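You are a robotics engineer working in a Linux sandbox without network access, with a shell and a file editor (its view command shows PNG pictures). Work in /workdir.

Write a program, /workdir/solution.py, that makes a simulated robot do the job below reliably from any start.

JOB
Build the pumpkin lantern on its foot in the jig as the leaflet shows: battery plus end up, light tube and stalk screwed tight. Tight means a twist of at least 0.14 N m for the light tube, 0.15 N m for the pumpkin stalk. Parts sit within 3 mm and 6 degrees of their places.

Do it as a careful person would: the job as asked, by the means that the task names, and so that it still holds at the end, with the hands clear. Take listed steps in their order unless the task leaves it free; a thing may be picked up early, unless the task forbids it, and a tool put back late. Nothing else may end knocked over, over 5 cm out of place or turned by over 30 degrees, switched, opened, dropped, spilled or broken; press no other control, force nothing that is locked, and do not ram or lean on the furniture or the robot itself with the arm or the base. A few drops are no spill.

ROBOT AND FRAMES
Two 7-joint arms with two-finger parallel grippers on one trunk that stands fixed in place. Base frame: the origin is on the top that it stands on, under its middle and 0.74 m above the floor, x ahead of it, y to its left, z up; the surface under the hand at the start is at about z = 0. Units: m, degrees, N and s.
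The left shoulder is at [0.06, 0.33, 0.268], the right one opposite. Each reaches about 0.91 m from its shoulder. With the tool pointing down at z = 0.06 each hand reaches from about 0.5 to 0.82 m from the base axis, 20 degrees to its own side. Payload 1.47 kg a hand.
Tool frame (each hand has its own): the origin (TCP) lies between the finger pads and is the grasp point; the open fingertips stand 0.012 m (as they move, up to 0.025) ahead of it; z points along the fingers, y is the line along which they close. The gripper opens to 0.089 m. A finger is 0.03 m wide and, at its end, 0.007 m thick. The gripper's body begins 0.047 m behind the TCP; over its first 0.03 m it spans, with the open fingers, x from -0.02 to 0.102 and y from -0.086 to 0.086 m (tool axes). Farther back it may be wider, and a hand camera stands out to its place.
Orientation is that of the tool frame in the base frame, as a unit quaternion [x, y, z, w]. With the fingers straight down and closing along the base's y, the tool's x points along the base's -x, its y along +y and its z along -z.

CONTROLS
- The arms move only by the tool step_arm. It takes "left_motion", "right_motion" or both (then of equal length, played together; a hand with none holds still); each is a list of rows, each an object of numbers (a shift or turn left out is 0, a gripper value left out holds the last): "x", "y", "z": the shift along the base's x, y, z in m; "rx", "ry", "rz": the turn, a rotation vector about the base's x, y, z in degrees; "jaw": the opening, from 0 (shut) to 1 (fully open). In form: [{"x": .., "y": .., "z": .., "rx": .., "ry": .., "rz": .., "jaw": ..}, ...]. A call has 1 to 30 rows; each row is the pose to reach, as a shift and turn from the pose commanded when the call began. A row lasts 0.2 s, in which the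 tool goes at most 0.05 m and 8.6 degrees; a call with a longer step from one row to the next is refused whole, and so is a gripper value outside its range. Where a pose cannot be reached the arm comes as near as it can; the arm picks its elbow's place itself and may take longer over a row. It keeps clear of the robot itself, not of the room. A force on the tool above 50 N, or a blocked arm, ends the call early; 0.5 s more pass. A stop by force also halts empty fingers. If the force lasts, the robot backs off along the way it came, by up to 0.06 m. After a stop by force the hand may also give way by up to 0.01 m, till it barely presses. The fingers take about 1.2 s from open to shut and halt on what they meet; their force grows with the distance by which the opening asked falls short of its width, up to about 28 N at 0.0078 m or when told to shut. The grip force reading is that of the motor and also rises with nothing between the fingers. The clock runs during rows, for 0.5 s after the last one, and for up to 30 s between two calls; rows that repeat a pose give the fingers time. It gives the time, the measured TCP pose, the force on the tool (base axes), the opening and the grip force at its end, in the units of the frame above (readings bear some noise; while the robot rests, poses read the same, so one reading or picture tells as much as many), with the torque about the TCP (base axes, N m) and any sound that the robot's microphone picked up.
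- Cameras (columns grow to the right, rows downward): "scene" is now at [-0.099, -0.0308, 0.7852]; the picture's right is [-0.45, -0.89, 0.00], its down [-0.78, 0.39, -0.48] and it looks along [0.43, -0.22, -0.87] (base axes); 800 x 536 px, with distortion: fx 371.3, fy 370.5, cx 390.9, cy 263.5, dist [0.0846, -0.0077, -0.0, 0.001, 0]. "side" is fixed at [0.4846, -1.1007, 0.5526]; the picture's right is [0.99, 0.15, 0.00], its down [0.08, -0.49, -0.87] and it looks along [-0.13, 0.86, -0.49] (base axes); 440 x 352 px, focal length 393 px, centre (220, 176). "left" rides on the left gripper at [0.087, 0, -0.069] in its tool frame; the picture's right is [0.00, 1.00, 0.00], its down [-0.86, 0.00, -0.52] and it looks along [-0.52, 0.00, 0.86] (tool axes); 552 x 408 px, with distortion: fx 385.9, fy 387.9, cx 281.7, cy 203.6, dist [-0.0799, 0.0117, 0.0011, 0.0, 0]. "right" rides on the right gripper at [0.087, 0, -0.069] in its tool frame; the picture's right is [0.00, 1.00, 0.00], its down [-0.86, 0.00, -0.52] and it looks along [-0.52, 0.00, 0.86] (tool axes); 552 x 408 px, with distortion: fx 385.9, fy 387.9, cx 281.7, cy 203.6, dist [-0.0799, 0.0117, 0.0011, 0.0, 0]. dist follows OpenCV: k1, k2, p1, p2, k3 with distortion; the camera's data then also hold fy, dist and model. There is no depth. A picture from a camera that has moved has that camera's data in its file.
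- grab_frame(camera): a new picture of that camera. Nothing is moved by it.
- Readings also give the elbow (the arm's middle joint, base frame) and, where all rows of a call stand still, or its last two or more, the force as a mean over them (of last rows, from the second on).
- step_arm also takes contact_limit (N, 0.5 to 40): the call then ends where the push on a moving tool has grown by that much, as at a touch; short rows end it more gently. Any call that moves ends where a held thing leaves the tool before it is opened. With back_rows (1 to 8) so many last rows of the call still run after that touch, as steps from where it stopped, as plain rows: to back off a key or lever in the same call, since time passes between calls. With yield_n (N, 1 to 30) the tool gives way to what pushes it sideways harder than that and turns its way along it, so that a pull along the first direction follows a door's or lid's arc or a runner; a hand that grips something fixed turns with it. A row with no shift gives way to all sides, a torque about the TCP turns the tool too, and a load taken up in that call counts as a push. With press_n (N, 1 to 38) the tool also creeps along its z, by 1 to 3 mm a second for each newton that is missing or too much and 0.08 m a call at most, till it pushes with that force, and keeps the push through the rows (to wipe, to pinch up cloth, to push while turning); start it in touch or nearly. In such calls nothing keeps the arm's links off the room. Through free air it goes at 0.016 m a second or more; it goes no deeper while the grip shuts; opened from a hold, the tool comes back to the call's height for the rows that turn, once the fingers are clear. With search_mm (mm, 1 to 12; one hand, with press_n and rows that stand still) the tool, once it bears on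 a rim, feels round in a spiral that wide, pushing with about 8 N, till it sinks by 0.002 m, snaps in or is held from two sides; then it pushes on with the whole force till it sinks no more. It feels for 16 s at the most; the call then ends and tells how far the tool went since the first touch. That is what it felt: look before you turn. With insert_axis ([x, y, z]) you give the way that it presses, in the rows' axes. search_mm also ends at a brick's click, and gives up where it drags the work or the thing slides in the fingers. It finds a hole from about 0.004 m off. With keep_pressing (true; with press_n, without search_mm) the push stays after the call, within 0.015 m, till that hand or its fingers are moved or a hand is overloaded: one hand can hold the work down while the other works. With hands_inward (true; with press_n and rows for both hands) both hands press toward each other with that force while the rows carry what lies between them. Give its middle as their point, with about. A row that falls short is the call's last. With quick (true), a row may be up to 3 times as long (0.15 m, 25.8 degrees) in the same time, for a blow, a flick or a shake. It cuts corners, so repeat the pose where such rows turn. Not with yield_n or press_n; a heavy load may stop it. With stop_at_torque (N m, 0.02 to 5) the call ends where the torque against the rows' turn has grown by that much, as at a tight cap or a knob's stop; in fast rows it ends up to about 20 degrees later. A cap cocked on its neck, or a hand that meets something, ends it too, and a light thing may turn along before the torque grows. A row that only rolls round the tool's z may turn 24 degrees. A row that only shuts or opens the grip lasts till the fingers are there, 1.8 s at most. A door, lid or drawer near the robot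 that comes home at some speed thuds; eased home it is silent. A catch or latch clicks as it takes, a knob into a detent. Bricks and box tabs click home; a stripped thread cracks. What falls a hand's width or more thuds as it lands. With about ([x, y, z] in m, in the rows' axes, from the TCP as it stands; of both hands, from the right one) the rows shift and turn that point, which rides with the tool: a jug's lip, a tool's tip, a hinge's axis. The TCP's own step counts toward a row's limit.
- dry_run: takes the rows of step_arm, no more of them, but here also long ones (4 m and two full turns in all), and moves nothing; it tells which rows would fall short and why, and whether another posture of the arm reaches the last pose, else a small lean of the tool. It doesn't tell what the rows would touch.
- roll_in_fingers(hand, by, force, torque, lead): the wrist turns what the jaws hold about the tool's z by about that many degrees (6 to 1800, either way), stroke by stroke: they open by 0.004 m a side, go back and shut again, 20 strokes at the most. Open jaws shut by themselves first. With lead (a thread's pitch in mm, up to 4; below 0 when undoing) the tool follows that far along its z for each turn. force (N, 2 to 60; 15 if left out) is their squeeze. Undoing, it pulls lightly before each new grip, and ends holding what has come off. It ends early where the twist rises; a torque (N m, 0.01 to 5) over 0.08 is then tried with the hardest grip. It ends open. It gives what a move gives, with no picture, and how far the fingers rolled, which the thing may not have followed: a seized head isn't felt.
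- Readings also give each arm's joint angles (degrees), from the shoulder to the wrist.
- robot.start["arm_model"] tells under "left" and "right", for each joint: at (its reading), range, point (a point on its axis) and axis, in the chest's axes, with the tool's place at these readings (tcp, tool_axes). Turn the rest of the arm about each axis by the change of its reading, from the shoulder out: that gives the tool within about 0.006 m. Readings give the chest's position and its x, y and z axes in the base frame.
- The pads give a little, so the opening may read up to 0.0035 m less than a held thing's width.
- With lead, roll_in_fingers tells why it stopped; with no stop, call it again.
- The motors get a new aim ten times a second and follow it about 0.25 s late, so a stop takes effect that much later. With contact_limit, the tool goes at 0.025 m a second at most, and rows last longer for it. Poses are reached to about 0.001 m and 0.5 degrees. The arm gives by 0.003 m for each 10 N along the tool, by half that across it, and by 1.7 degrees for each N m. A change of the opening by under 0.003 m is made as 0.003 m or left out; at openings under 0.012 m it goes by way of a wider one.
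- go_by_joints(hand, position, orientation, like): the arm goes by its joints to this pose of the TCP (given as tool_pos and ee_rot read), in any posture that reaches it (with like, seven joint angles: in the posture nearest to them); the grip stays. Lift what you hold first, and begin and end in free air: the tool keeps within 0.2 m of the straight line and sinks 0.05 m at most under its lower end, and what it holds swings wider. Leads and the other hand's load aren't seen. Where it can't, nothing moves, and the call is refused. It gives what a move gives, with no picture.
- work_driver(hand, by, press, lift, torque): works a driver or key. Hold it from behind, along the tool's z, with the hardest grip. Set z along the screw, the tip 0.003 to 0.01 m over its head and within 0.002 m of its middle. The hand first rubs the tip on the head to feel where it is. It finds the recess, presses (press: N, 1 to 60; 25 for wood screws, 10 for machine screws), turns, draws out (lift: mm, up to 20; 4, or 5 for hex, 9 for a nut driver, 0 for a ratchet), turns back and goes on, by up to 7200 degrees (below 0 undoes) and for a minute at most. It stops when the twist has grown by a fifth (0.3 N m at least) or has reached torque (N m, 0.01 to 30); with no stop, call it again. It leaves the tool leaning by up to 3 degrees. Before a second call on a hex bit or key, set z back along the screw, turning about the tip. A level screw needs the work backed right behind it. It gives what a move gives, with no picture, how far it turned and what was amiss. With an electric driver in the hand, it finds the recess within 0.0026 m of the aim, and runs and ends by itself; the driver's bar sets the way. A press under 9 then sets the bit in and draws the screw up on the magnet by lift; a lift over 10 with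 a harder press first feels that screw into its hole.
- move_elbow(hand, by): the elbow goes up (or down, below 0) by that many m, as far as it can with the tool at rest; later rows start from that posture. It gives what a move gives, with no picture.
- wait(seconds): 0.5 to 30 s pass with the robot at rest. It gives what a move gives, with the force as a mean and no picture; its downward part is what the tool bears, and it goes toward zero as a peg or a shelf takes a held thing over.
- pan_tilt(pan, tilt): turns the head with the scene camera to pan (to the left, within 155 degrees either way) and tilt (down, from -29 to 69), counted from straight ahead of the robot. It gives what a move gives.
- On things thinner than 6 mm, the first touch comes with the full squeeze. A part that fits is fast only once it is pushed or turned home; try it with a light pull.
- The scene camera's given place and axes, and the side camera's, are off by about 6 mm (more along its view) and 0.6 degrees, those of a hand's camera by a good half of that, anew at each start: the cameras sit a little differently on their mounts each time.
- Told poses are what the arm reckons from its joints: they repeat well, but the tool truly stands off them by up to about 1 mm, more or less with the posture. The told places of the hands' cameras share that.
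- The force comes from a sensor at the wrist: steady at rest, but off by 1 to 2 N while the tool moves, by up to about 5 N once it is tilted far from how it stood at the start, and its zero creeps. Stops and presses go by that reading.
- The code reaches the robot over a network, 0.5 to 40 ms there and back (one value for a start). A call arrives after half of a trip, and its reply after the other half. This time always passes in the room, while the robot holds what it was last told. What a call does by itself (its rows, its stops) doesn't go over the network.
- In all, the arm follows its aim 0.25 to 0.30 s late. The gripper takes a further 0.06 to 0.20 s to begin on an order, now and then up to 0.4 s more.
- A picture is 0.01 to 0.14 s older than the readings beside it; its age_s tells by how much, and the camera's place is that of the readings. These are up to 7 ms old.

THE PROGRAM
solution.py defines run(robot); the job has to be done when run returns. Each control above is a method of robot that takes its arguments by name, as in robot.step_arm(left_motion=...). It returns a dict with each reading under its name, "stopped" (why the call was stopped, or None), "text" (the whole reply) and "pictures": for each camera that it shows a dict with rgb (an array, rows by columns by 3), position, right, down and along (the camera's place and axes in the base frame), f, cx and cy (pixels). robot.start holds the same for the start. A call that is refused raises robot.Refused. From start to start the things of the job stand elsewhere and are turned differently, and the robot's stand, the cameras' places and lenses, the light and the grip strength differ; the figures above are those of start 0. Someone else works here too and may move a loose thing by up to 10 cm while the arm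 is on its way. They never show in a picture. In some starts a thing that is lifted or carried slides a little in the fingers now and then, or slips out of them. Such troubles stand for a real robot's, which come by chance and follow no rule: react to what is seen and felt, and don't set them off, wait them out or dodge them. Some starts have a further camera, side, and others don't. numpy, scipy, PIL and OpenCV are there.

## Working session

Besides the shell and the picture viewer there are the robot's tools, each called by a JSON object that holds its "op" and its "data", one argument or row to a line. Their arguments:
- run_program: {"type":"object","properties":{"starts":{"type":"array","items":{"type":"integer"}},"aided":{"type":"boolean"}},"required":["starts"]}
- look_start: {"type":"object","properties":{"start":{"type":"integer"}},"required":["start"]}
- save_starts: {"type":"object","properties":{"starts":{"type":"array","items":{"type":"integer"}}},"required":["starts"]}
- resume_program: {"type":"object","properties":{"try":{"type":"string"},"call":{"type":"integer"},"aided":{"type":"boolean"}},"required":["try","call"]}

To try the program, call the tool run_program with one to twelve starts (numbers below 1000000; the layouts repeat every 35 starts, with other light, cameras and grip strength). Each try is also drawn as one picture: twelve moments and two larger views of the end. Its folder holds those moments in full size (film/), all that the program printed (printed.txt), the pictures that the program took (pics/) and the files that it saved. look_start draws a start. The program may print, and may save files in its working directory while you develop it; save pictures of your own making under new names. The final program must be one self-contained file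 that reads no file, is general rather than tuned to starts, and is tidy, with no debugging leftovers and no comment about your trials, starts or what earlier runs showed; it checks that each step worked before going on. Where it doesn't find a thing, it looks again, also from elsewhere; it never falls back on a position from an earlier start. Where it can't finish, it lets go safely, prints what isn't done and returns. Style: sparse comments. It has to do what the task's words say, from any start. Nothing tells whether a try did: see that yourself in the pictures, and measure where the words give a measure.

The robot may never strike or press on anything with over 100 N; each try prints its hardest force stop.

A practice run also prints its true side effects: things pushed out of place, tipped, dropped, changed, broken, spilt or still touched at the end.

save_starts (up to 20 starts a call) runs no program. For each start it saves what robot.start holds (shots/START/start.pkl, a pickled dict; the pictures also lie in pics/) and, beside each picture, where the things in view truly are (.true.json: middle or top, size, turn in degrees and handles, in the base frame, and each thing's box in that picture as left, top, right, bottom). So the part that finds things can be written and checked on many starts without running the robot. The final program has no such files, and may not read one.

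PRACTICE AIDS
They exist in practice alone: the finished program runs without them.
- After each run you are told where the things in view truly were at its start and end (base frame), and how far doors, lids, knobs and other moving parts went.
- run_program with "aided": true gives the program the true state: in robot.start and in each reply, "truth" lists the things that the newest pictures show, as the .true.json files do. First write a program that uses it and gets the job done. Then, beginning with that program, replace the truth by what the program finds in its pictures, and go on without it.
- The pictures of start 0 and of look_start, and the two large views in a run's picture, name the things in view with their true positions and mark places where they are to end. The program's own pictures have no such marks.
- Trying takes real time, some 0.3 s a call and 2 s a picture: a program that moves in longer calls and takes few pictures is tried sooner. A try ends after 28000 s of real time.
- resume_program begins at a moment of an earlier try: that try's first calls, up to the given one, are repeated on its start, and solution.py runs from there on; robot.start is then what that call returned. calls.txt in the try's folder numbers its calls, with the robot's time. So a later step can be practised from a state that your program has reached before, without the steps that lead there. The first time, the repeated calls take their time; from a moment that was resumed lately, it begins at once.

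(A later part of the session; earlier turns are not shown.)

```bash
cd /workdir/dev; cat d_see.py e_parts.py
```

```text
from c_fit import *
#<<<


# ---------------------------------------------------------------- colours

def pixel_grid(pic, step):
    return np.stack(np.meshgrid(*[np.arange(step // 2, n, step) for n in pic.size]), -1).reshape(-1, 2)


def table_tone(pic):
    """The colour of the bare top in this picture, or None if too little of it shows."""
    grid = pixel_grid(pic, 8)
    c = cv2.blur(pic.rgb, (5, 5))[grid[:, 1], grid[:, 0]] + 1.0
    x, y, _ = pic.on_plane(grid, 0).T
    grey = ((x > 0) & (x < 0.8) & (abs(y) < 0.6) & (c.min(1) > 0.72 * c.max(1)) & (c[:, 1] > 50) & (c.max(1) < 215)
            & (pic.hidden[grid[:, 1], grid[:, 0]] == 0))
    return np.median(c[grey] / c[grey, 1:2], 0) * np.median(c[grey, 1]) if grey.sum() > 150 else None


def closed(mask, size):
    return cv2.morphologyEx(mask.astype(np.uint8), cv2.MORPH_CLOSE, cv2.getStructuringElement(cv2.MORPH_ELLIPSE, (size, size)))


def colour(pic, name):
    """The mask of one colour class, after balancing white on the top."""
    if "hsv" not in pic.cache:
        smooth = (cv2.GaussianBlur(pic.rgb.astype(np.float32), (0, 0), 0.8) + 1) / pic.tone.astype(np.float32)
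        pic.cache["hsv"] = cv2.split(cv2.cvtColor(smooth, cv2.COLOR_RGB2HSV))
    if name not in pic.cache:
        h, s, v = pic.cache["hsv"]
        rules = {
            "orange": lambda: (h > 6) & (h < 29) & ((s > 0.64) & (v > 0.5) | (s > 0.45) & (v > 1.25)),
            "brown": lambda: (h > 12) & (h < 30.5) & (s > np.where(v < 0.45, 0.19, 0.3)) & (s < 0.68) & (v < 1.15),
            "wood": lambda: (h > 30.5) & (h < 44) & (s > 0.27) & (s < 0.62) & (v > 0.75),
            "lime": lambda: (h > 68) & (h < 99) & (s > 0.38),
            "green": lambda: (h > 99) & (h < 140) & (s > 0.22),
            "cream": lambda: (s < 0.25) & (v > 1.36) | (v > 0.55) & (s > 0.09) & (s < 0.33) & (h > 24) & (h < 65),
            "blue": lambda: closed((h > 205) & (h < 255) & (s > 0.2) & (v > 0.22), 9),
            "gold": lambda: closed((h > 26) & (h < 52) & (s > 0.3), 7),
            "black": lambda: (s < 0.3) & (v < 0.68)}
        pic.cache[name] = rules[name]().astype(np.float32)
    return pic.cache[name]


def light(pic):
    """The picture in linear light, where a blurred edge stays in its place."""
    if "light" not in pic.cache:
        pic.cache["light"] = (((pic.rgb + 1.0) / pic.tone) ** 2.2).astype(np.float32)
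    return pic.cache["light"]


def hull_mask(pic, points):
    local = apply(inv(pic.pose), points)
    ahead = local[:, 2] > 0.35 * np.linalg.norm(local, axis=1)
    mask = np.zeros(pic.size[::-1], np.uint8)
    if ahead.sum() > 2:
        cv2.fillConvexPoly(mask, cv2.convexHull(np.round(pic.lens(local[ahead])).astype(np.int32)), 1)
    return mask


def grown(mask, size):
    return cv2.dilate(mask, np.ones((size, size), np.uint8))


def block(pic, points, mask=None):
    """Enters the hull of these points, or a mask of them, in the picture's depth."""
    where = grown(hull_mask(pic, points) if mask is None else mask, 7) > 0
    pic.depth[where] = np.minimum(pic.depth[where], np.linalg.norm(points - pic.pose[:3, 3], axis=1).min())


def block_boxes(pic, T, boxes):
    eye = apply(inv(T), pic.pose[:3, 3])
    for lo, hi in boxes:
        y, x = np.nonzero(hull_mask(pic, apply(T, box_points(lo, hi, 0.015)))[::2, ::2])
        if len(x):
            rays = pic.rays(np.column_stack([2 * x, 2 * y])) @ T[:3, :3] + 1e-9
            depth = np.full(pic.depth.shape, FAR, np.float32)
            depth[2 * y, 2 * x] = np.minimum((lo - eye) / rays, (hi - eye) / rays).max(1)
            pic.depth = np.minimum(pic.depth, cv2.erode(depth, np.ones((5, 5), np.uint8)))


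# ---------------------------------------------------------------- leaflet and foot

BOARD = np.array([[-0.21, -0.096, 0.002], [0.21, -0.096, 0.002], [0.21, 0.056, 0.264], [-0.21, 0.056, 0.264]])
FOOT_TOP, NECK_TOP, FOOT_FLAT, SLOT_RADIUS = 0.018, 0.032, 0.046, 0.031


def flat(x, y, yaw, z=0.0):
    return frame((x, y, z), turn(EZ, yaw))


def along_edges(corners, n):
    """Points along a closed polygon, and the direction of the edge at each."""
    step = np.roll(corners, -1, 0) - corners
    share = (np.arange(n)[:, None, None] + 0.5) / n
    return (corners + share * step).reshape(-1, 3), np.tile(unit(step), (n, 1))


def leaflet_points():
    share = np.linspace(0, 1, 24)[:, None, None]
    front = np.linspace(BOARD[0], BOARD[1], 32) + share * (BOARD[3] - BOARD[0])
    back = np.linspace(BOARD[3], BOARD[2], 16) + share[::2] * [0, 0.04, -0.264]
    return np.vstack([front.reshape(-1, 3), back.reshape(-1, 3), box_points([-0.21, -0.096, 0], [0.21, 0.096, 0], 0.02)])


def find_leaflet(pic, near=None):
    """The pose of the leaflet, whose rim is brighter than what lies round it, and that contrast."""
    bright = np.log(cv2.GaussianBlur((pic.rgb / pic.tone).min(2).astype(np.float32), (0, 0), 1.2) + 0.05)
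    bright[pic.hidden > 0] = np.nan
    bright = cv2.copyMakeBorder(bright[1:-1, 1:-1], 1, 1, 1, 1, cv2.BORDER_CONSTANT, value=np.nan)
    rim, along = along_edges(BOARD, 12)
    inward = np.cross(unit(np.cross(BOARD[1] - BOARD[0], BOARD[3] - BOARD[0])), along)
    best, span = (np.array([0.55, 0, -90.0]), [0.36, 0.52, 66]) if near is None else (near, [0.12, 0.12, 18])
    for step, spin in ((0.02, 6), (0.006, 2), (0.002, 0.5)):
        xy = np.stack(np.meshgrid(*[c + np.arange(-s, s + 1e-6, step) for c, s in zip(best[:2], span)], [0]), -1)
        xy, found = xy.reshape(-1, 1, 3), []
        for yaw in best[2] + np.arange(-span[2], span[2] + 1e-6, spin):
            a, b = (sample(bright, pic.project(xy + (rim + s * (0.7 * step + 0.003) * inward) @ turn(EZ, yaw).T))
                    for s in (1, -1))
            score = np.nansum(np.clip(a - np.maximum(b, 0.05), -0.1, 0.25), 1) / len(rim)
            found.append((score.max(), *xy[score.argmax(), 0, :2], yaw))
        contrast, *best = max(found)
        span = [1.5 * step, 1.5 * step, 1.5 * spin]
    return np.array(best), contrast


def top_view(pic, image, centre, reach, step, z):
    ticks = np.arange(-reach, reach + step / 2, step)
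    points = np.stack(np.meshgrid(centre[0] + ticks, centre[1] + ticks, [z]), -1)[:, :, 0]
    px = pic.project(points)
    return sample(image * (pic.hidden == 0), px) * pic.inside(px), points


def find_foot(pic, centre, reach):
    """A first pose of the foot, a dark disc within six wooden blocks, and how well it matches."""
    step = 0.002
    dark, points = top_view(pic, colour(pic, "black"), centre, reach + 0.07, step, 0.016)
    wood = top_view(pic, colour(pic, "wood"), centre, reach + 0.07, step, 0.016)[0]
    x, y = np.meshgrid(*[np.arange(-35, 36) * step] * 2)
    disc = (np.hypot(x, y) < 0.044).astype(np.float32)
    dark = cv2.filter2D(dark, -1, disc / disc.sum())
    found = []
    for yaw in np.arange(0, 60, 3.0):
        a = np.radians(wrap(np.degrees(np.arctan2(y, x)) - yaw, 60))
        blocks = ((abs(np.hypot(x, y) * np.cos(a) - 0.054) < 0.007) & (abs(np.hypot(x, y) * np.sin(a)) < 0.015))
        score = dark * cv2.filter2D(wood, -1, (blocks / blocks.sum()).astype(np.float32))
        found.append((score.max(), *points.reshape(-1, 3)[score.argmax(), :2], yaw))
    score, *best = max(found)
    return flat(*best), score


def foot_edges(pic, T):
    """Points on the foot's rim and slots, with normals that point from light to dark."""
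    corners = np.array([heading(30 + 60 * k) for k in range(6)]) * FOOT_FLAT / np.cos(np.pi / 6) + FOOT_TOP * EZ
    points, along = along_edges(corners, 14)
    inward = np.cross(EZ, along)
    sheer = (inward * unit(apply(inv(T), pic.pose[:3, 3]) - points)).sum(1) > -0.01
    parts = [(points[sheer], along[sheer])]
    slot = np.array([[1, -1, 0], [1, 1, 0], [-1, 1, 0], [-1, -1, 0]]) * [0.0043, 0.0063, 0] + [SLOT_RADIUS, 0, FOOT_TOP]
    parts += [along_edges(slot @ turn(EZ, 60 * k).T, 3) for k in range(6)]
    points, along = (np.vstack(p) for p in zip(*parts))
    px, normal = edge_normals(pic, T, points, along)
    normal *= np.sign(((pic.project(apply(T, points + 1e-3 * np.cross(EZ, along))) - px) * normal).sum(1))[:, None]
    keep = pic.inside(px, 6) & (sample(pic.hidden, px) == 0)
    return points[keep], px[keep], normal[keep]


def fit_foot(pics, T, mount=None, reaches=(6, 4, 2.5, 1.5, 1.5)):
    """Refines the foot's pose and, if given, the correction of the camera's mount. Also gives the share that fits."""
    drift = np.zeros(6)
    sigma = np.r_[0.02, 0.02, 2e-4, 1e-3, 1e-3, 0.1, np.repeat([0.004, 0.006], 3) * (1e-5 if mount is None else 1)]
    for reach in reaches:
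        seen = []
        for pic in pics:
            points, px, normal = foot_edges(pic, T)
            if len(points):
                offset, strength = find_edges(light(pic)[..., 1] ** 0.7, px, normal, reach)
                seen.append((pic, *[v[strength > 0.012] for v in (points, normal, px + offset[:, None] * normal)]))
        if sum(len(s[1]) for s in seen) < 20:
            return T, mount, 0.0

        def residuals(x):
            return np.concatenate([((pic.lens(apply(inv(pic.pose @ twist(x[6:])) @ T @ twist(x[:6]), points)) - at)
                                    * normal).sum(1) for pic, points, normal, at in seen])

        lean = rotvec(turn(EZ, -bearing(T[:3, 0])) @ T[:3, :3])
        x, left, _ = solve(residuals, sigma, np.r_[0, 0, T[2, 3], lean[:2], 0, drift], max(0.35, reach / 3))
        T = T @ twist(x[:6])
        if mount is not None:
            mount, drift = mount @ twist(x[6:]), drift + x[6:]
            for pic in pics:
                pic.pose = pic.told @ mount
    return T, mount, np.mean(abs(left) < 0.8)
from d_see import *
#<<<


# ---------------------------------------------------------------- the parts

def lathe(profile, n=24, flutes=0.0):
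    a = np.linspace(0, 2 * np.pi, n, endpoint=False)
    ring = np.column_stack([np.cos(a), np.sin(a), 0 * a]) * (1 + flutes * np.cos(7 * a))[:, None]
    return np.array([r * ring + z * EZ for z, r in profile]) / 1000


def lobe_lofts():
    """The origin lies midway between the tabs, z runs along them and x points to the belly."""
    table = np.array([[0, 25.6, 8.2, 9.4, 30.0], [0.35, 23.2, 8.5, 8.8, 28.0], [0.62, 18.5, 7.6, 8.7, 23.9],
                      [0.84, 11.6, 7.6, 6.5, 18.8], [1, 1.1, 4.7, 6.4, 11.6]])
    table = np.vstack([table[:0:-1] * [-1, 1, 1, 1, 1], table])
    u = np.linspace(-1, 1, 19)
    u = (u + np.sin(u * np.pi / 2)) / 2
    middle, outer, inner, half = CubicSpline(table[:, 0], table[:, 1:])(u).T[..., None]
    a = np.linspace(0, 2 * np.pi, 20, endpoint=False)
    x = middle + np.where(np.cos(a) > 0, outer, inner) * np.cos(a)
    body = np.stack([x, half * np.sin(a), 42.6 * u[:, None] + 0 * x], -1)
    tab = np.array([[[i * (4.0 - cut), j * (6.0 - cut), z] for i, j in ((1, -1), (1, 1), (-1, 1), (-1, -1))]
                    for z, cut in ((42.6, 0), (53.8, 0), (56, 1.5))])
    return [body / 1000, tab / 1000, tab[::-1] * [1, 1, -1] / 1000]


def leaf_lofts():
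    side = np.array([[10, 3.1], [12.5, 8], [16.2, 12.3], [22.5, 15.8], [28.7, 16.2], [35, 13.8], [43.3, 8.1], [51.7, 0.2]])
    rim = np.vstack([side * [1, -1], side[::-1]])
    return [lathe([(0, 11), (8, 11)]), np.array([np.column_stack([rim, np.full(len(rim), z)]) for z in (0, 2)]) / 1000]


class Kind:
    """Shape and colours of a part. Paint lists (up to this z, colour); downs are its ways of resting."""

    def __init__(self, name, lofts, paint, mark, tint, downs, symmetry, count=1, least=0.45):
        self.name, self.shape, self.paint, self.symmetry, self.count = name, Shape(lofts), paint, symmetry, count
        self.mark, self.tint, self.least = mark, np.array(tint, np.float32), least
        self.points, self.normals = self.shape.surface(0.004)
        self.hull = self.points[spread(self.points, 0.013)]
        self.centre = self.points.mean(0)
        self.radius = np.linalg.norm(self.points - self.centre, axis=1).max()
        self.probes = spread(self.points, self.radius / 7)
        self.rests = []
        for down in downs:
            R = axes(-np.array(down, float), EY).T
            self.rests.append(frame(-(R @ self.centre) * [1, 1, 0] - (self.shape.vertices @ R[2]).min() * EZ, R))

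    def outline(self, pic, T):
        """The outer contour and the near side of the line between two colours."""
        points, normal = self.shape.outline(pic, T)
        if len(self.paint) > 1:
            z = next(top for top, name in self.paint if name)
            out = np.array([heading(a) for a in range(0, 360, 10)])
            out = out[out @ unit(apply(inv(T), pic.pose[:3, 3]) - z * EZ) > 0.25]
            ring = out * self.shape.vertices[0, 0] + z * EZ
            if len(ring):
                px, across = edge_normals(pic, T, ring, np.cross(EZ, out))
                across *= np.sign(((pic.project(apply(T, ring + 1e-3 * EZ)) - px) * across).sum(1))[:, None]
                points, normal = np.vstack([points, ring[pic.inside(px, 4)]]), np.vstack([normal, across[pic.inside(px, 4)]])
        return points, normal

    def colours(self, points):
        """For each colour, which of these points have it."""
        band = np.searchsorted([top for top, _ in self.paint], points[:, 2])
        return [(name, band == k) for k, (_, name) in enumerate(self.paint) if name]


BATTERY = Kind("battery", [lathe([(0, 7), (33.5, 7), (48.8, 7), (48.9, 2.7), (50.5, 2.7)])],
               [(0.0005, None), (0.0335, "blue"), (0.0475, "gold"), (1, None)], ("blue", 0.002), (0.7, 0, -0.7), [-EZ, EX, EZ], 0, least=0.35)
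TUBE = Kind("light tube", [lathe([(0, 16.5), (16, 16.5), (16.1, 16), (97.5, 16), (99.5, 14), (99.6, 3.9), (133, 3.9)])],
            [(0.016, "black"), (0.1, "cream"), (1, None)], ("cream", 0.008), (0, 0, 0), [EX, -EZ], 0)
LOBE = Kind("lobe", lobe_lofts(), [(1, "orange")], ("orange", 0.008), (1, -1.3, 0), [(1, 0, 0.19), (-0.6, 0.8, 0), -EX], 360, 6)
CROWN = Kind("crown", [lathe([(0, 43.6), (8, 43.6), (14.4, 38.6), (14.5, 13), (24.4, 13)], 40)],
             [(1, "green")], ("green", 0.012), (-0.6, 1.2, -0.6), [-EZ, (0.36, 0, 1)], 0)
LEAF = Kind("leaf", leaf_lofts(), [(1, "lime")], ("lime", 0.005), (0, 1, -1.3), [-EZ, EZ], 360)
STALK = Kind("stalk", [lathe([(0, 13.5), (3, 13.5), (8, 12.2), (16, 11.25), (24, 11), (32, 11.4)], 28, 0.065)],
             [(1, "brown")], ("brown", 0.006), (1, 0, -1), [-EZ, (1, 0, 0.07), EZ], 360 / 7, least=0.6)
KINDS = (LOBE, CROWN, LEAF, TUBE, STALK, BATTERY)


class Thing:
    """A part at a pose, which is in the tool frame while a hand holds it."""

    def __init__(self, kind, pose, quality=0.0):
        self.kind, self.pose, self.quality = kind, pose, quality
        self.shown, self.placed, self.grasp, self.misses = 0.0, False, None, 0

    def centre(self):
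        return apply(self.pose, self.kind.centre)


def soft(pic, name):
    if ("soft", name) not in pic.cache:
        pic.cache["soft", name] = cv2.GaussianBlur(colour(pic, name), (0, 0), 1.0)
    return pic.cache["soft", name]


def contrast(pic, kind):
    """The picture with one more channel in which this kind stands out."""
    if kind not in pic.cache:
        f = light(pic)
        pic.cache[kind] = np.dstack([f ** 0.6, 3 * (f @ kind.tint) / (f.sum(2) + 0.25)])
    return pic.cache[kind]


def agreement(kind, pics, poses):
    """For many poses: the share of the near side that is in view, and the share of that in the right colour."""
    poses = np.asarray(poses)
    points, normals = kind.points[kind.probes], kind.normals[kind.probes]
    right, seen, near = np.zeros((3, len(poses)))
    for pic in pics:
        T = (inv(pic.pose) @ poses).transpose(0, 2, 1)
        local = points @ T[:, :3, :3] + T[:, 3:, :3]
        px = pic.lens(local)
        facing = np.clip(-3 * ((normals @ T[:, :3, :3]) * unit(local)).sum(2), 0, 1)
        clear = pic.inside(px) & (sample(pic.depth, px) > np.linalg.norm(local, axis=2)) & (local[..., 2] > 0.02)
        for name, which in kind.colours(points):
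            weight = facing[:, which] * clear[:, which]
            right += (weight * sample(soft(pic, name), px[:, which])).sum(1)
            seen += weight.sum(1)
            near += facing[:, which].sum(1)
    return seen / (near + 1e-6), right / (seen + 1e-6)


def likeness(kind, pics, poses):
    seen, right = agreement(kind, pics, poses)
    return seen * right + 0.6 * (1 - seen)


def moved(T, about, d):
    """The pose after a small motion d that is given in the frame about."""
    return about @ twist(d) @ inv(about) @ T


def shaken(kind, pics, T, about, sigma, rng, rounds=4):
    """The pose near T whose colours agree best, by a narrowing random search."""
    mean, sigma = np.zeros(6), np.asarray(sigma, float)
    width = sigma
    for _ in range(rounds):
        d = mean + rng.normal(size=(250, 6)) * width
        steps = np.tile(np.eye(4), (len(d), 1, 1))
        steps[:, :3, :3], steps[:, :3, 3] = Rotation.from_rotvec(d[:, 3:]).as_matrix(), d[:, :3]
        score = likeness(kind, pics, about @ steps @ inv(about) @ T) - 0.003 * ((d / sigma) ** 2).sum(1)
        best = d[np.argsort(-score)[:20]]
        mean, width = best.mean(0), best.std(0) + 0.05 * sigma
    return moved(T, about, mean)


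def fit(kind, pics, T, about, sigma, reaches=(8, 5, 3, 2, 1.5)):
    """Lays the outline on the pictures' edges; sigma is the freedom in the frame about. Gives a Thing.

    The pose is that of the first picture's hand; the other hand may see it a little shifted."""
    total, start, sigma = np.zeros(9), T, np.r_[sigma, [0.001] * 3]

    def poses(d):
        pose = moved(start, about, d[:6])
        return {pic: pose if pic.hand == pics[0].hand else shifted(pose, d[6:]) for pic in pics}

    for reach in reaches:
        seen, count = [], 0
        for pic, T in poses(total).items():
            points, normal = kind.outline(pic, T)
            if not len(points):
                continue
            px = pic.project(apply(T, points))
            clear = sample(pic.depth, px + normal) > np.linalg.norm(apply(T, points) - pic.pose[:3, 3], axis=1) + 0.002
            offset, strength = find_edges(contrast(pic, kind), px, normal, reach)
            good = strength > 0.04
            for name, which in kind.colours(points):
                if name == kind.mark[0] and kind is not TUBE and which.any():
                    rough, fall = find_edges(soft(pic, name), px[which], normal[which], reach + 1.5)
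                    good[which] &= fall > 0.15
                    offset[which] = rough if reach > 3 else offset[which]
            count += clear.sum()
            seen.append((pic, *[v[good & clear] for v in (points, normal, px + offset[:, None] * normal)]))
        if sum(len(s[1]) for s in seen) < 8:
            return Thing(kind, start)

        def residuals(x):
            pose = poses(total + x)
            return np.concatenate([((pic.project(apply(pose[pic], points)) - at) * normal).sum(1) for pic, points, normal, at in seen])

        x, left, _ = solve(residuals, sigma, total, max(0.4, reach / 3))
        total = total + x
    T = moved(start, about, total[:6])
    shown, right = agreement(kind, pics, [T])
    thing = Thing(kind, T, np.exp(-(left / 1.2) ** 2).sum() / count * min(1, right[0] / 0.8))
    thing.shown = shown[0]
    return thing


def freedom(kind, T, views):
    """How far a resting part may differ from the pose T, in the base's axes."""
    spin = 0.3 if kind.symmetry or abs(T[2, 2]) < 0.9 else 1e-4
    lean = (0.12 if views > 1 else 0.03) if kind is LOBE else 0.01 if abs(T[2, 2]) < 0.9 else 0.002
    return np.array([0.01, 0.01, 0.008 if views > 1 else 0.002, lean, lean, spin])


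def refit(kind, pics, T, **options):
    return fit(kind, pics, T, frame(apply(T, kind.centre)), freedom(kind, T, len(pics)), **options)


def locate(kind, pics, pixel, rng):
    """The resting pose that best explains the patch at this pixel of the first picture."""
    ticks = np.linspace(-0.45, 0.45, 5) * kind.radius
    shifts = np.stack(np.meshgrid(ticks, ticks, [0]), -1).reshape(-1, 3)
    guesses = []
    for order, rest in enumerate(kind.rests):
        period = kind.symmetry if abs(rest[2, 2]) > 0.99 else 360
        for lift in (0, 0.018) if len(pics) > 1 or kind is LOBE else (0,):
            spot = pics[0].on_plane([pixel], apply(rest, kind.centre)[2] + lift)[0]
            poses = np.array([[flat(*spot[:2], yaw, lift) @ rest] * len(shifts) for yaw in np.arange(0, period + 0.1, 15)])
            poses[..., :3, 3] += shifts
            poses = poses.reshape(-1, 4, 4)
            odds = (0.04 * order + 3 * lift) * (3 if len(pics) == 1 else 1)
            score = likeness(kind, pics, poses) - odds / 3
            best = poses[score.argmax()]
            guesses.append((score.max(), odds, best))
            opposed = poses[:, :3, 2] @ best[:3, 2] < -0.7
            if kind is LOBE and order < 2:
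                guesses.append((score[opposed].max(), odds, poses[opposed][score[opposed].argmax()]))
    guesses.sort(key=lambda g: -g[0])
    found = [(-1, Thing(kind, guesses[0][2]))]
    for score, odds, T in guesses[:6]:
        if score > max(0.5, guesses[0][0] - 0.15) and found[-1][0] < 0.88:
            about, sigma = frame(apply(T, kind.centre)), freedom(kind, T, len(pics))
            T = shaken(kind, pics, T, about, np.minimum(sigma, [kind.radius / 8] * 3 + [0.12] * 3), rng, 3)
            thing = refit(kind, pics, T)
            found.append((thing.quality - odds, thing))
    return max(found, key=lambda f: f[0])[1]
```

```bash
cd /workdir/dev; cat f_rig.py g_scene.py
```

```text
from e_parts import *
#<<<


# ---------------------------------------------------------------- the robot

class Trouble(Exception):
    """A step did not work."""


class Rig:
    """Moves the arms clear of the room and takes pictures."""

    def __init__(self, robot):
        self.robot, self.state = robot, dict(robot.start)
        chest = np.array(self.state["chest position"])
        self.arms = {h: Arm(self.state["arm_model"][h], chest) for h in HANDS}
        self.camera = {h: inv(self.tool(h)) @ Picture(self.state["pictures"][h]).told for h in HANDS}
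        self.mount = {h: np.eye(4) for h in HANDS}
        self.tones = {}
        self.solids = {"mast": mast_points()}
        self.walls = [(EX, -0.3)]
        self.things, self.held = [], {h: None for h in HANDS}
        self.floor = 0.15
        self.rng = np.random.default_rng(0)

    def call(self, name, **arguments):
        reply = getattr(self.robot, name)(**arguments)
        self.state.update(reply)
        NOW[0] = self.state["t"]  # DBG
        if reply["stopped"] and "contact_limit" not in arguments: log("stopped", name, reply["stopped"])  # DBG
        if "sound" in reply["text"]: log("sound", [l for l in reply["text"].split("\n") if "sound" in l])  # DBG
        for hand, thing in self.held.items():
            if thing and self.width(hand) < thing.grasp.width / 2:
                self.held[hand] = None
                raise Trouble(f"the {thing.kind.name} slipped out of the {hand} hand")
        return reply

    def attempt(self, step, *arguments):
        """Runs one step and tells whether it worked."""
        try:
            step(*arguments)
            return True
        except Exception as why:
            print(f"{step.__name__}: {why}")
            self.snapshot(step, why)  # DBG
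            return False

    def tool(self, hand):
        return frame(self.state[hand + "_tool_pos"], Rotation.from_quat(self.state[hand + "_ee_rot"]).as_matrix())

    def joints(self, hand):
        return np.radians(self.state[hand + "_joint angles"])

    def width(self, hand):
        return self.state[hand + "_grip_width"]

    def force(self, hand):
        return np.array(self.state[hand + "_ft_force"])

    def balls(self, q, hand):
        arm = self.arms[hand]
        return np.column_stack([arm.spheres(arm.links(q[None]))[0], arm.radii])

    def develop(self, data, camera):
        pic = Picture(data)
        if camera in HANDS:
            pic.hand, pic.tool, pic.pose = camera, pic.told @ inv(self.camera[camera]), pic.told @ self.mount[camera]
        globe = unit(box_points([-1, -1, -1], [1, 1, 1], 0.7))
        for hand in HANDS:
            boxes = hand_boxes(self.width(hand))
            block_boxes(pic, self.tool(hand), boxes[:6] if hand == camera else boxes)
            for *centre, radius in self.balls(self.joints(hand), hand):
                block(pic, centre + 1.1 * radius * globe)
        mast = self.solids["mast"]
        for lo, hi in ((0, 0.08), (0.08, 0.116), (0.116, 0.3), (0.25, 0.6)):
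            block(pic, mast[(mast[:, 2] > lo) & (mast[:, 2] < hi)])
        tone = table_tone(pic)
        tones = self.tones.setdefault(camera, [])
        if tone is not None:
            tones.append(tone)
        usual = np.median(tones, 0) if tones else np.full(3, 125.0)
        pic.tone = usual / usual[1] * (usual if tone is None else tone)[1]
        return pic

    def picture(self, camera):
        for _ in range(3 * (camera in HANDS)):
            before = self.tool(camera)
            self.call("wait", seconds=0.5)
            if gap(before, self.tool(camera))[0] < 0.0025:
                break
        reply = self.robot.grab_frame(camera=camera)
        self.truth = reply.get("truth")  # DBG
        return self.develop(reply["pictures"][camera], camera)

    def space(self, hand, width=None, load="held", skip=(), other=None, **margins):
        """The obstacles for one arm; other is a planned (joints, tool pose, opening) of the second arm."""
        second = OTHER[hand]
        q, tool, opening = other or (self.joints(second), self.tool(second), self.width(second))
        points = [apply(tool, hand_points(opening))] + [p for name, p in self.solids.items() if name not in skip]
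        points += [apply(t.pose, t.kind.points) for t in self.things if t not in skip]
        theirs, mine = self.held[second], self.held[hand]
        if theirs and "held" not in skip:
            points.append(apply(tool @ theirs.pose, theirs.kind.points))
        if isinstance(load, str):
            load = apply(mine.pose, mine.kind.hull) if mine else None
        margins.setdefault("floor", self.floor)
        return Space(self.arms[hand], np.vstack(points), self.balls(q, second), self.walls,
                     self.width(hand) if width is None else width, load, **margins)

    def ranked(self, hand, goals, space, costs=0.0):
        """Clear postures for these tool poses, best first, as (cost, index of the goal, joints)."""
        goals = np.asarray(goals)
        costs = np.zeros(len(goals)) + costs
        free = np.flatnonzero(space.hand_slack(goals) >= 0)
        if not len(free):
            return []
        arm = self.arms[hand]
        q, index = arm.postures(goals[free])
        if not len(q):
            return []
        index, slack = free[index], space.slack(q)
        cost = costs[index] + arm.strain(q) + 0.25 * np.abs(q - self.joints(hand)).max(1)
        return [(cost[k], index[k], q[k]) for k in np.argsort(cost) if slack[k] >= 0]

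    def travel(self, hand, goal, q, space=None):
        """Goes by a planned way to this pose and posture; False if there is none."""
        space = space or self.space(hand)
        for attempt in range(3):
            path = space.route(self.joints(hand), q, self.rng, plain=not attempt)
            if path is None:
                return False
            if self.follow(hand, path, goal):
                return True
        return False

    def follow(self, hand, path, goal):
        """Goes through these postures, halving each stretch that bends too much or is refused."""
        while path:
            here = self.joints(hand)
            tools = self.arms[hand].tool(np.linspace(here, path[0], 11))
            points, T = tools[:, :3, 3], tools[-1] if len(path) > 1 else goal
            if (np.linalg.norm(points - np.linspace(points[0], points[-1], 11), axis=1).max() > 0.12
                    or min(points[0, 2], points[-1, 2]) - points[:, 2].min() > 0.03):
                path.insert(0, (here + path[0]) / 2)
                continue
            try:
                reply = self.call("go_by_joints", hand=hand, position=T[:3, 3].tolist(), like=np.degrees(path[0]).tolist(),
                                  orientation=Rotation.from_matrix(T[:3, :3]).as_quat().tolist())
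            except self.robot.Refused:
                log("refused", hand, np.degrees(here).round(), np.degrees(path[0]).round())  # DBG
                if np.abs(path[0] - here).max() < 0.25:
                    return False
                path.insert(0, (here + path[0]) / 2)
                continue
            if np.abs(self.joints(hand) - path[0]).max() > 0.5: log("posture", np.degrees(self.joints(hand)).round(), np.degrees(path[0]).round())  # DBG
            if reply["stopped"]:
                raise Trouble(f"the {hand} arm stopped on its way: {reply['stopped']}")
            path.pop(0)
        return True

    def go(self, hand, goals, costs=0.0, space=None):
        """Goes to the best of these poses that can be reached; gives its index or None."""
        space = space or self.space(hand)
        for _, index, q in self.ranked(hand, goals, space, costs)[:4]:
            if self.travel(hand, goals[index], q, space):
                return index
        return None

    def line(self, hand, goal, step=0.02, **options):
        """Moves the tool straight to a pose."""
        here = self.tool(hand)
        distance, degrees = gap(here, goal)
        n = int(np.clip(np.ceil(max(distance / step, degrees / 6)), 1, 30))
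        whole = np.r_[goal[:3, 3] - here[:3, 3], np.degrees(rotvec(goal[:3, :3] @ here[:3, :3].T))]
        rows = [dict(zip(("x", "y", "z", "rx", "ry", "rz"), (whole * (k + 1) / n).tolist())) for k in range(n)]
        return self.call("step_arm", **{hand + "_motion": rows}, **options)

    def jaw(self, hand, width):
        self.call("step_arm", **{hand + "_motion": [{"jaw": float(np.clip(width / OPEN, 0, 1))}]})
        return self.width(hand)

    def view_pose(self, hand, target, distance, azimuth, slant):
        """The tool pose from which the camera looks at a point along this azimuth, so many degrees off the plumb."""
        R = turn(np.cross(EZ, heading(azimuth)), -slant) @ axes(-EZ, np.cross(EZ, heading(azimuth)))
        return frame(target - distance * R[:, 2], R) @ inv(self.camera[hand])
from f_rig import *
#<<<


# ---------------------------------------------------------------- knowing the table

class Scene(Rig):
    """Finds the leaflet, the foot and the parts, and keeps track of them."""

    def __init__(self, robot):
        super().__init__(robot)
        self.leaflet, self.foot = None, {}
        self.cells = np.stack(np.meshgrid(np.arange(-0.1, 0.85, 0.004), np.arange(-0.7, 0.7, 0.004), [0.018]), -1)[:, :, 0]
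        self.votes = np.zeros(self.cells.shape[:2])

    def set_leaflet(self, pose):
        self.leaflet = flat(*pose)
        self.solids["leaflet"] = apply(self.leaflet, leaflet_points())
        front = -self.leaflet[:3, 1]
        self.walls = [(EX, -0.3), (front, front @ self.leaflet[:3, 3] - 0.1)]

    def park(self, hand):
        side = np.sign(self.arms[hand].shoulder[1])
        spots = [(0.27, 0.42, 0.0), (0.2, 0.55, 0.4), (0.33, 0.3, 0.8), (0.1, 0.62, 1.2), (0.25, 0.2, 2.0)]
        goals = [frame((x, side * y, 0.3), axes(-EZ, heading(a))) for x, y, _ in spots for a in range(0, 360, 45)]
        here = self.tool(hand)
        if here[2, 3] > 0.28 and side * here[1, 3] > 0.4 and here[0, 3] < 0.3:
            return True
        return self.go(hand, goals, np.repeat([cost for *_, cost in spots], 8)) is not None

    def view(self, hand, target, choices):
        """A picture from the best (distance, azimuth, slant, cost) that can be reached, or None."""
        goals = [self.view_pose(hand, target, *c[:3]) for c in choices]
        if self.go(hand, goals, [c[3] for c in choices]) is None:
            return None
        return self.picture(hand)

    def settle(self):
        """Finds the leaflet and the foot, and sets each hand's camera right on the foot."""
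        pic = self.develop(self.state["pictures"]["scene"], "scene")
        pose, contrast = find_leaflet(pic)
        for pan, tilt in ((0, 45), (35, 50), (-35, 50)):
            if contrast < 0.05:
                self.call("pan_tilt", pan=pan, tilt=tilt)
                pic = self.picture("scene")
                pose, contrast = find_leaflet(pic)
        if contrast < 0.04:
            raise Trouble("the leaflet was not found")
        self.set_leaflet(pose)
        spot = apply(self.leaflet, (0, -0.3, 0))
        foot, score = find_foot(pic, spot, 0.16)
        spot = foot[:3, 3] if score > 0.15 else spot
        for hand in self.by_distance(spot):
            self.park(OTHER[hand])
            spot = self.calibrate(hand, spot)
        ahead = bearing(self.leaflet[:3, 1])
        pic = self.view(hand, apply(self.leaflet, (0, -0.03, 0.11)),
                        [(d, ahead + a, s, abs(a) / 30 + abs(s - 50) / 20) for d in (0.42, 0.48)
                         for a in (-30, -15, 0, 15, 30) for s in (35, 50, 60)])
        if pic:
            better, contrast = find_leaflet(pic, pose)
            self.set_leaflet(better if contrast > 0.04 else pose)

    def by_distance(self, spot):
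        return sorted(HANDS, key=lambda h: np.linalg.norm(self.tool(h)[:2, 3] - spot[:2]))

    def foot_views(self, hand, spot, ways):
        """Pictures of the foot from about these (azimuth off the arm's line, slant)."""
        out = bearing(spot - self.arms[hand].shoulder)
        pics = [self.view(hand, spot, [(d, out + azimuth + a, slant + s, abs(a) / 20 - s / 10 + 10 * d)
                                       for d in (0.23, 0.27, 0.31, 0.35) for a in (-40, -20, 0, 20, 40) for s in (0, -12)])
                for azimuth, slant in ways]
        return [pic for pic in pics if pic]

    def calibrate(self, hand, spot):
        out = bearing(spot - self.arms[hand].shoulder)
        for distance in (0.24, 0.32, 0.42):
            pic = self.view(hand, spot, [(distance, out + a, s, abs(a) / 90) for a in range(-90, 91, 30) for s in (10, 25)])
            foot, score = find_foot(pic, spot, distance / 2) if pic else (None, 0)
            if score > 0.15:
                break
        else:
            raise Trouble("the foot was not found")
        pics = [pic] + self.foot_views(hand, foot[:3, 3], ((0, 45), (-90, 30), (180, 20), (90, 30)))
        foot, mount, share = fit_foot(pics, foot, self.mount[hand], (12, 10, 8, 6, 4, 2.5, 1.5, 1.5))
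        log("cal", hand, len(pics), round(share, 2), mount[:3, 3] * 1000, np.degrees(rotvec(mount[:3, :3])), foot[:3, 3] * 1000, bearing(foot[:3, 0]))  # DBG
        if share < 0.4:
            raise Trouble("the foot could not be measured")
        foot = foot @ flat(0, 0, 60 * np.round(wrap(bearing(self.leaflet[:3, 0]) - bearing(foot[:3, 0])) / 60))
        self.foot[hand], self.mount[hand], self.lens = foot, mount, pic
        self.solids["foot"] = apply(foot, np.vstack([
            lathe([(20, r) for r in range(5, 66, 6)], 60).reshape(-1, 3), lathe([(10, 63), (32, 11)], 60).reshape(-1, 3)]))
        self.observe([pic])
        return foot[:3, 3]

    def remeasure_foot(self):
        """The foot has some play in the jig."""
        for hand in self.by_distance(self.foot["left"][:3, 3]):
            self.park(OTHER[hand])
            pics = self.foot_views(hand, self.foot[hand][:3, 3], ((-90, 25), (90, 25)))
            for pic in pics:
                self.screen(pic)
            foot, _, share = fit_foot(pics, self.foot[hand])
            log("foot", hand, len(pics), round(share, 2), (inv(self.foot[hand]) @ foot)[:3, 3] * 1000, bearing((inv(self.foot[hand]) @ foot)[:3, 0]))  # DBG
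            if share > 0.6:
                self.foot[hand] = foot

    def screen(self, pic, but=None):
        """Enters the leaflet, the assembled parts and those in the hands in a picture's depth, once."""
        if pic.cache.setdefault("screened", False):
            return
        pic.cache["screened"] = True
        block(pic, self.solids["leaflet"])
        poses = [(t, t.pose) for t in self.things if t.placed] + [(t, self.tool(h) @ t.pose) for h, t in self.held.items() if t]
        for thing, T in poses:
            if thing is not but:
                alike = but is not None and but.kind is thing.kind
                block(pic, pic.pose[None, :3, 3] if alike else apply(T, thing.kind.centre[None]), thing.kind.shape.mask(pic, T))

    def on_table(self, points):
        x, y, _ = apply(inv(self.leaflet), points).T
        return (abs(x) < 0.72) & (y > -0.76) & (y < 0.16)

    def observe(self, pics):
        """Brings the list of loose parts up to date with these pictures."""
        for pic in pics:
            self.screen(pic)
        taken = [np.zeros_like(pic.hidden) for pic in pics]

        def claim(thing):
            for pic, mask in zip(pics, taken):
                mask |= grown(thing.kind.shape.mask(pic, thing.pose), 7)

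        for thing in [t for t in self.things if not t.placed]:
            if agreement(thing.kind, pics, [thing.pose])[0][0] > 0.45:
                better = refit(thing.kind, pics, thing.pose)
                if better.quality < 0.7:
                    other = locate(thing.kind, pics, pics[0].project(thing.centre()), self.rng)
                    better = max(better, other, key=lambda t: t.quality)
                if better.quality > thing.kind.least and np.linalg.norm(better.centre() - thing.centre()) < 0.025:
                    if len(pics) > 1 or better.quality * better.shown > 0.9 * thing.quality * thing.shown:
                        thing.pose, thing.quality, thing.shown = better.pose, better.quality, better.shown
                elif agreement(thing.kind, pics, [thing.pose])[1][0] < 0.5 or len(pics) > 1 and thing.quality < 0.6:
                    self.things.remove(thing)
                    continue
            claim(thing)
        for kind in KINDS:
            if sum(t.kind is kind and t.placed for t in self.things) < kind.count:
                for k, pic in enumerate(pics):
                    self.discover(kind, pics[k:] + pics[:k], taken[k], claim)
        self.things.sort(key=lambda t: -t.placed - t.quality * t.shown)
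        self.things = [t for i, t in enumerate(self.things) if t.placed or not any(
            u.kind is t.kind and np.linalg.norm(u.centre() - t.centre()) < 0.02 for u in self.things[:i])]
        for pic, mask in zip(pics, taken):
            self.map_wood(pic, mask)

    def discover(self, kind, pics, taken, claim):
        pic = pics[0]
        name, depth = kind.mark
        patches = (colour(pic, name) > 0) & (pic.hidden == 0)
        for _ in range(10):
            free = closed(patches & (taken == 0), 3)
            _, labels, stats, _ = cv2.connectedComponentsWithStats(free)
            inner = cv2.distanceTransform(free, cv2.DIST_L2, 3)
            pixel = np.array(cv2.minMaxLoc(cv2.GaussianBlur(inner, (0, 0), 2))[3])
            spot = pic.on_plane([pixel], 0.015)
            scale = pic.focal[0] / np.linalg.norm(spot - pic.pose[:3, 3])
            if inner.max() < 2:
                return
            patch = labels == labels[pixel[1], pixel[0]]
            area = stats[labels[pixel[1], pixel[0]], cv2.CC_STAT_AREA] / (kind.radius * scale) ** 2
            if self.on_table(spot)[0] and inner.max() > depth * scale and 0.08 < area < 7 * kind.count:
                thing = locate(kind, pics, pixel, self.rng)
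                if thing.quality > kind.least and thing.shown > 0.4:
                    self.things.append(thing)
                    claim(thing)
                    if taken[pixel[1], pixel[0]]:
                        continue
            y, x = np.ogrid[:pic.size[1], :pic.size[0]]
            patches &= ~(patch & ((np.hypot(x - pixel[0], y - pixel[1]) < 0.7 * kind.radius * scale) | (area > 7 * kind.count)))

    def map_wood(self, pic, taken):
        """Racks and holders: the places that look wooden from all sides."""
        px = pic.project(self.cells)
        clear = pic.inside(px, 2) & (sample(pic.hidden | taken, px) == 0)
        wood = cv2.morphologyEx(colour(pic, "wood"), cv2.MORPH_OPEN, np.ones((3, 3), np.uint8))
        wood = sample(closed(wood, 11), px) > 0
        self.votes += clear * np.where(wood, 1, -2)
        tops = self.cells[self.votes > 0]
        self.solids["wood"] = np.vstack([tops, tops * [1, 1, 0.5]])

    def survey(self, found, rounds=2):
        """Looks over the table, each time where least was seen, until found() is true."""
        cells = apply(self.leaflet, [(x, y, 0.01) for x in np.arange(-0.6, 0.61, 0.04) for y in np.arange(-0.66, 0.05, 0.04)
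                                     if abs(x) > 0.22 or y < -0.1])
        cells = cells[(cells[:, 0] > -0.1) & (np.linalg.norm(cells, axis=1) > 0.06)]
        targets = cells[spread(cells, 0.11)]
        for k in range(rounds):
            need = np.exp(-(np.linalg.norm(cells - self.foot["left"][:3, 3], axis=1) / 0.6) ** 4)
            for hand in sorted(HANDS, key=lambda h: abs(self.tool(h)[1, 3])):
                if found():
                    return True
                self.park(OTHER[hand])
                shoulder = self.arms[hand].shoulder
                goals = np.array([self.view_pose(hand, t, 0.42 - 0.04 * k, bearing(t - shoulder) + a, s)
                                  for t in targets if t[1] * shoulder[1] > -0.04 for a in range(0, 360, 60)
                                  for s in ((5, 22), (25, 40))[k % 2]])
                local = [apply(inv(T @ self.camera[hand]), cells) for T in goals]
                shown = np.array([self.lens.inside(self.lens.lens(p) + [0, 25], 55) * np.minimum(1, 0.5 / abs(p[:, 2])) ** 2
                                  for p in local]) * np.where(cells[:, 1] * shoulder[1] > -0.02, 1, 0.25)
                for _ in range(6):
                    gain = shown @ need
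                    best = [i for i in np.argsort(-gain)[:90] if gain[i] > 14]
                    chosen = self.go(hand, goals[best], -6 * np.log(gain[best])) if best and not found() else None
                    if chosen is None:
                        break
                    pic = self.picture(hand)
                    self.observe([pic])
                    px = pic.project(cells)
                    need *= 1 - pic.inside(px, 30) * np.where(sample(pic.hidden, px) > 0, 0.3, 0.95)
        return found()
```

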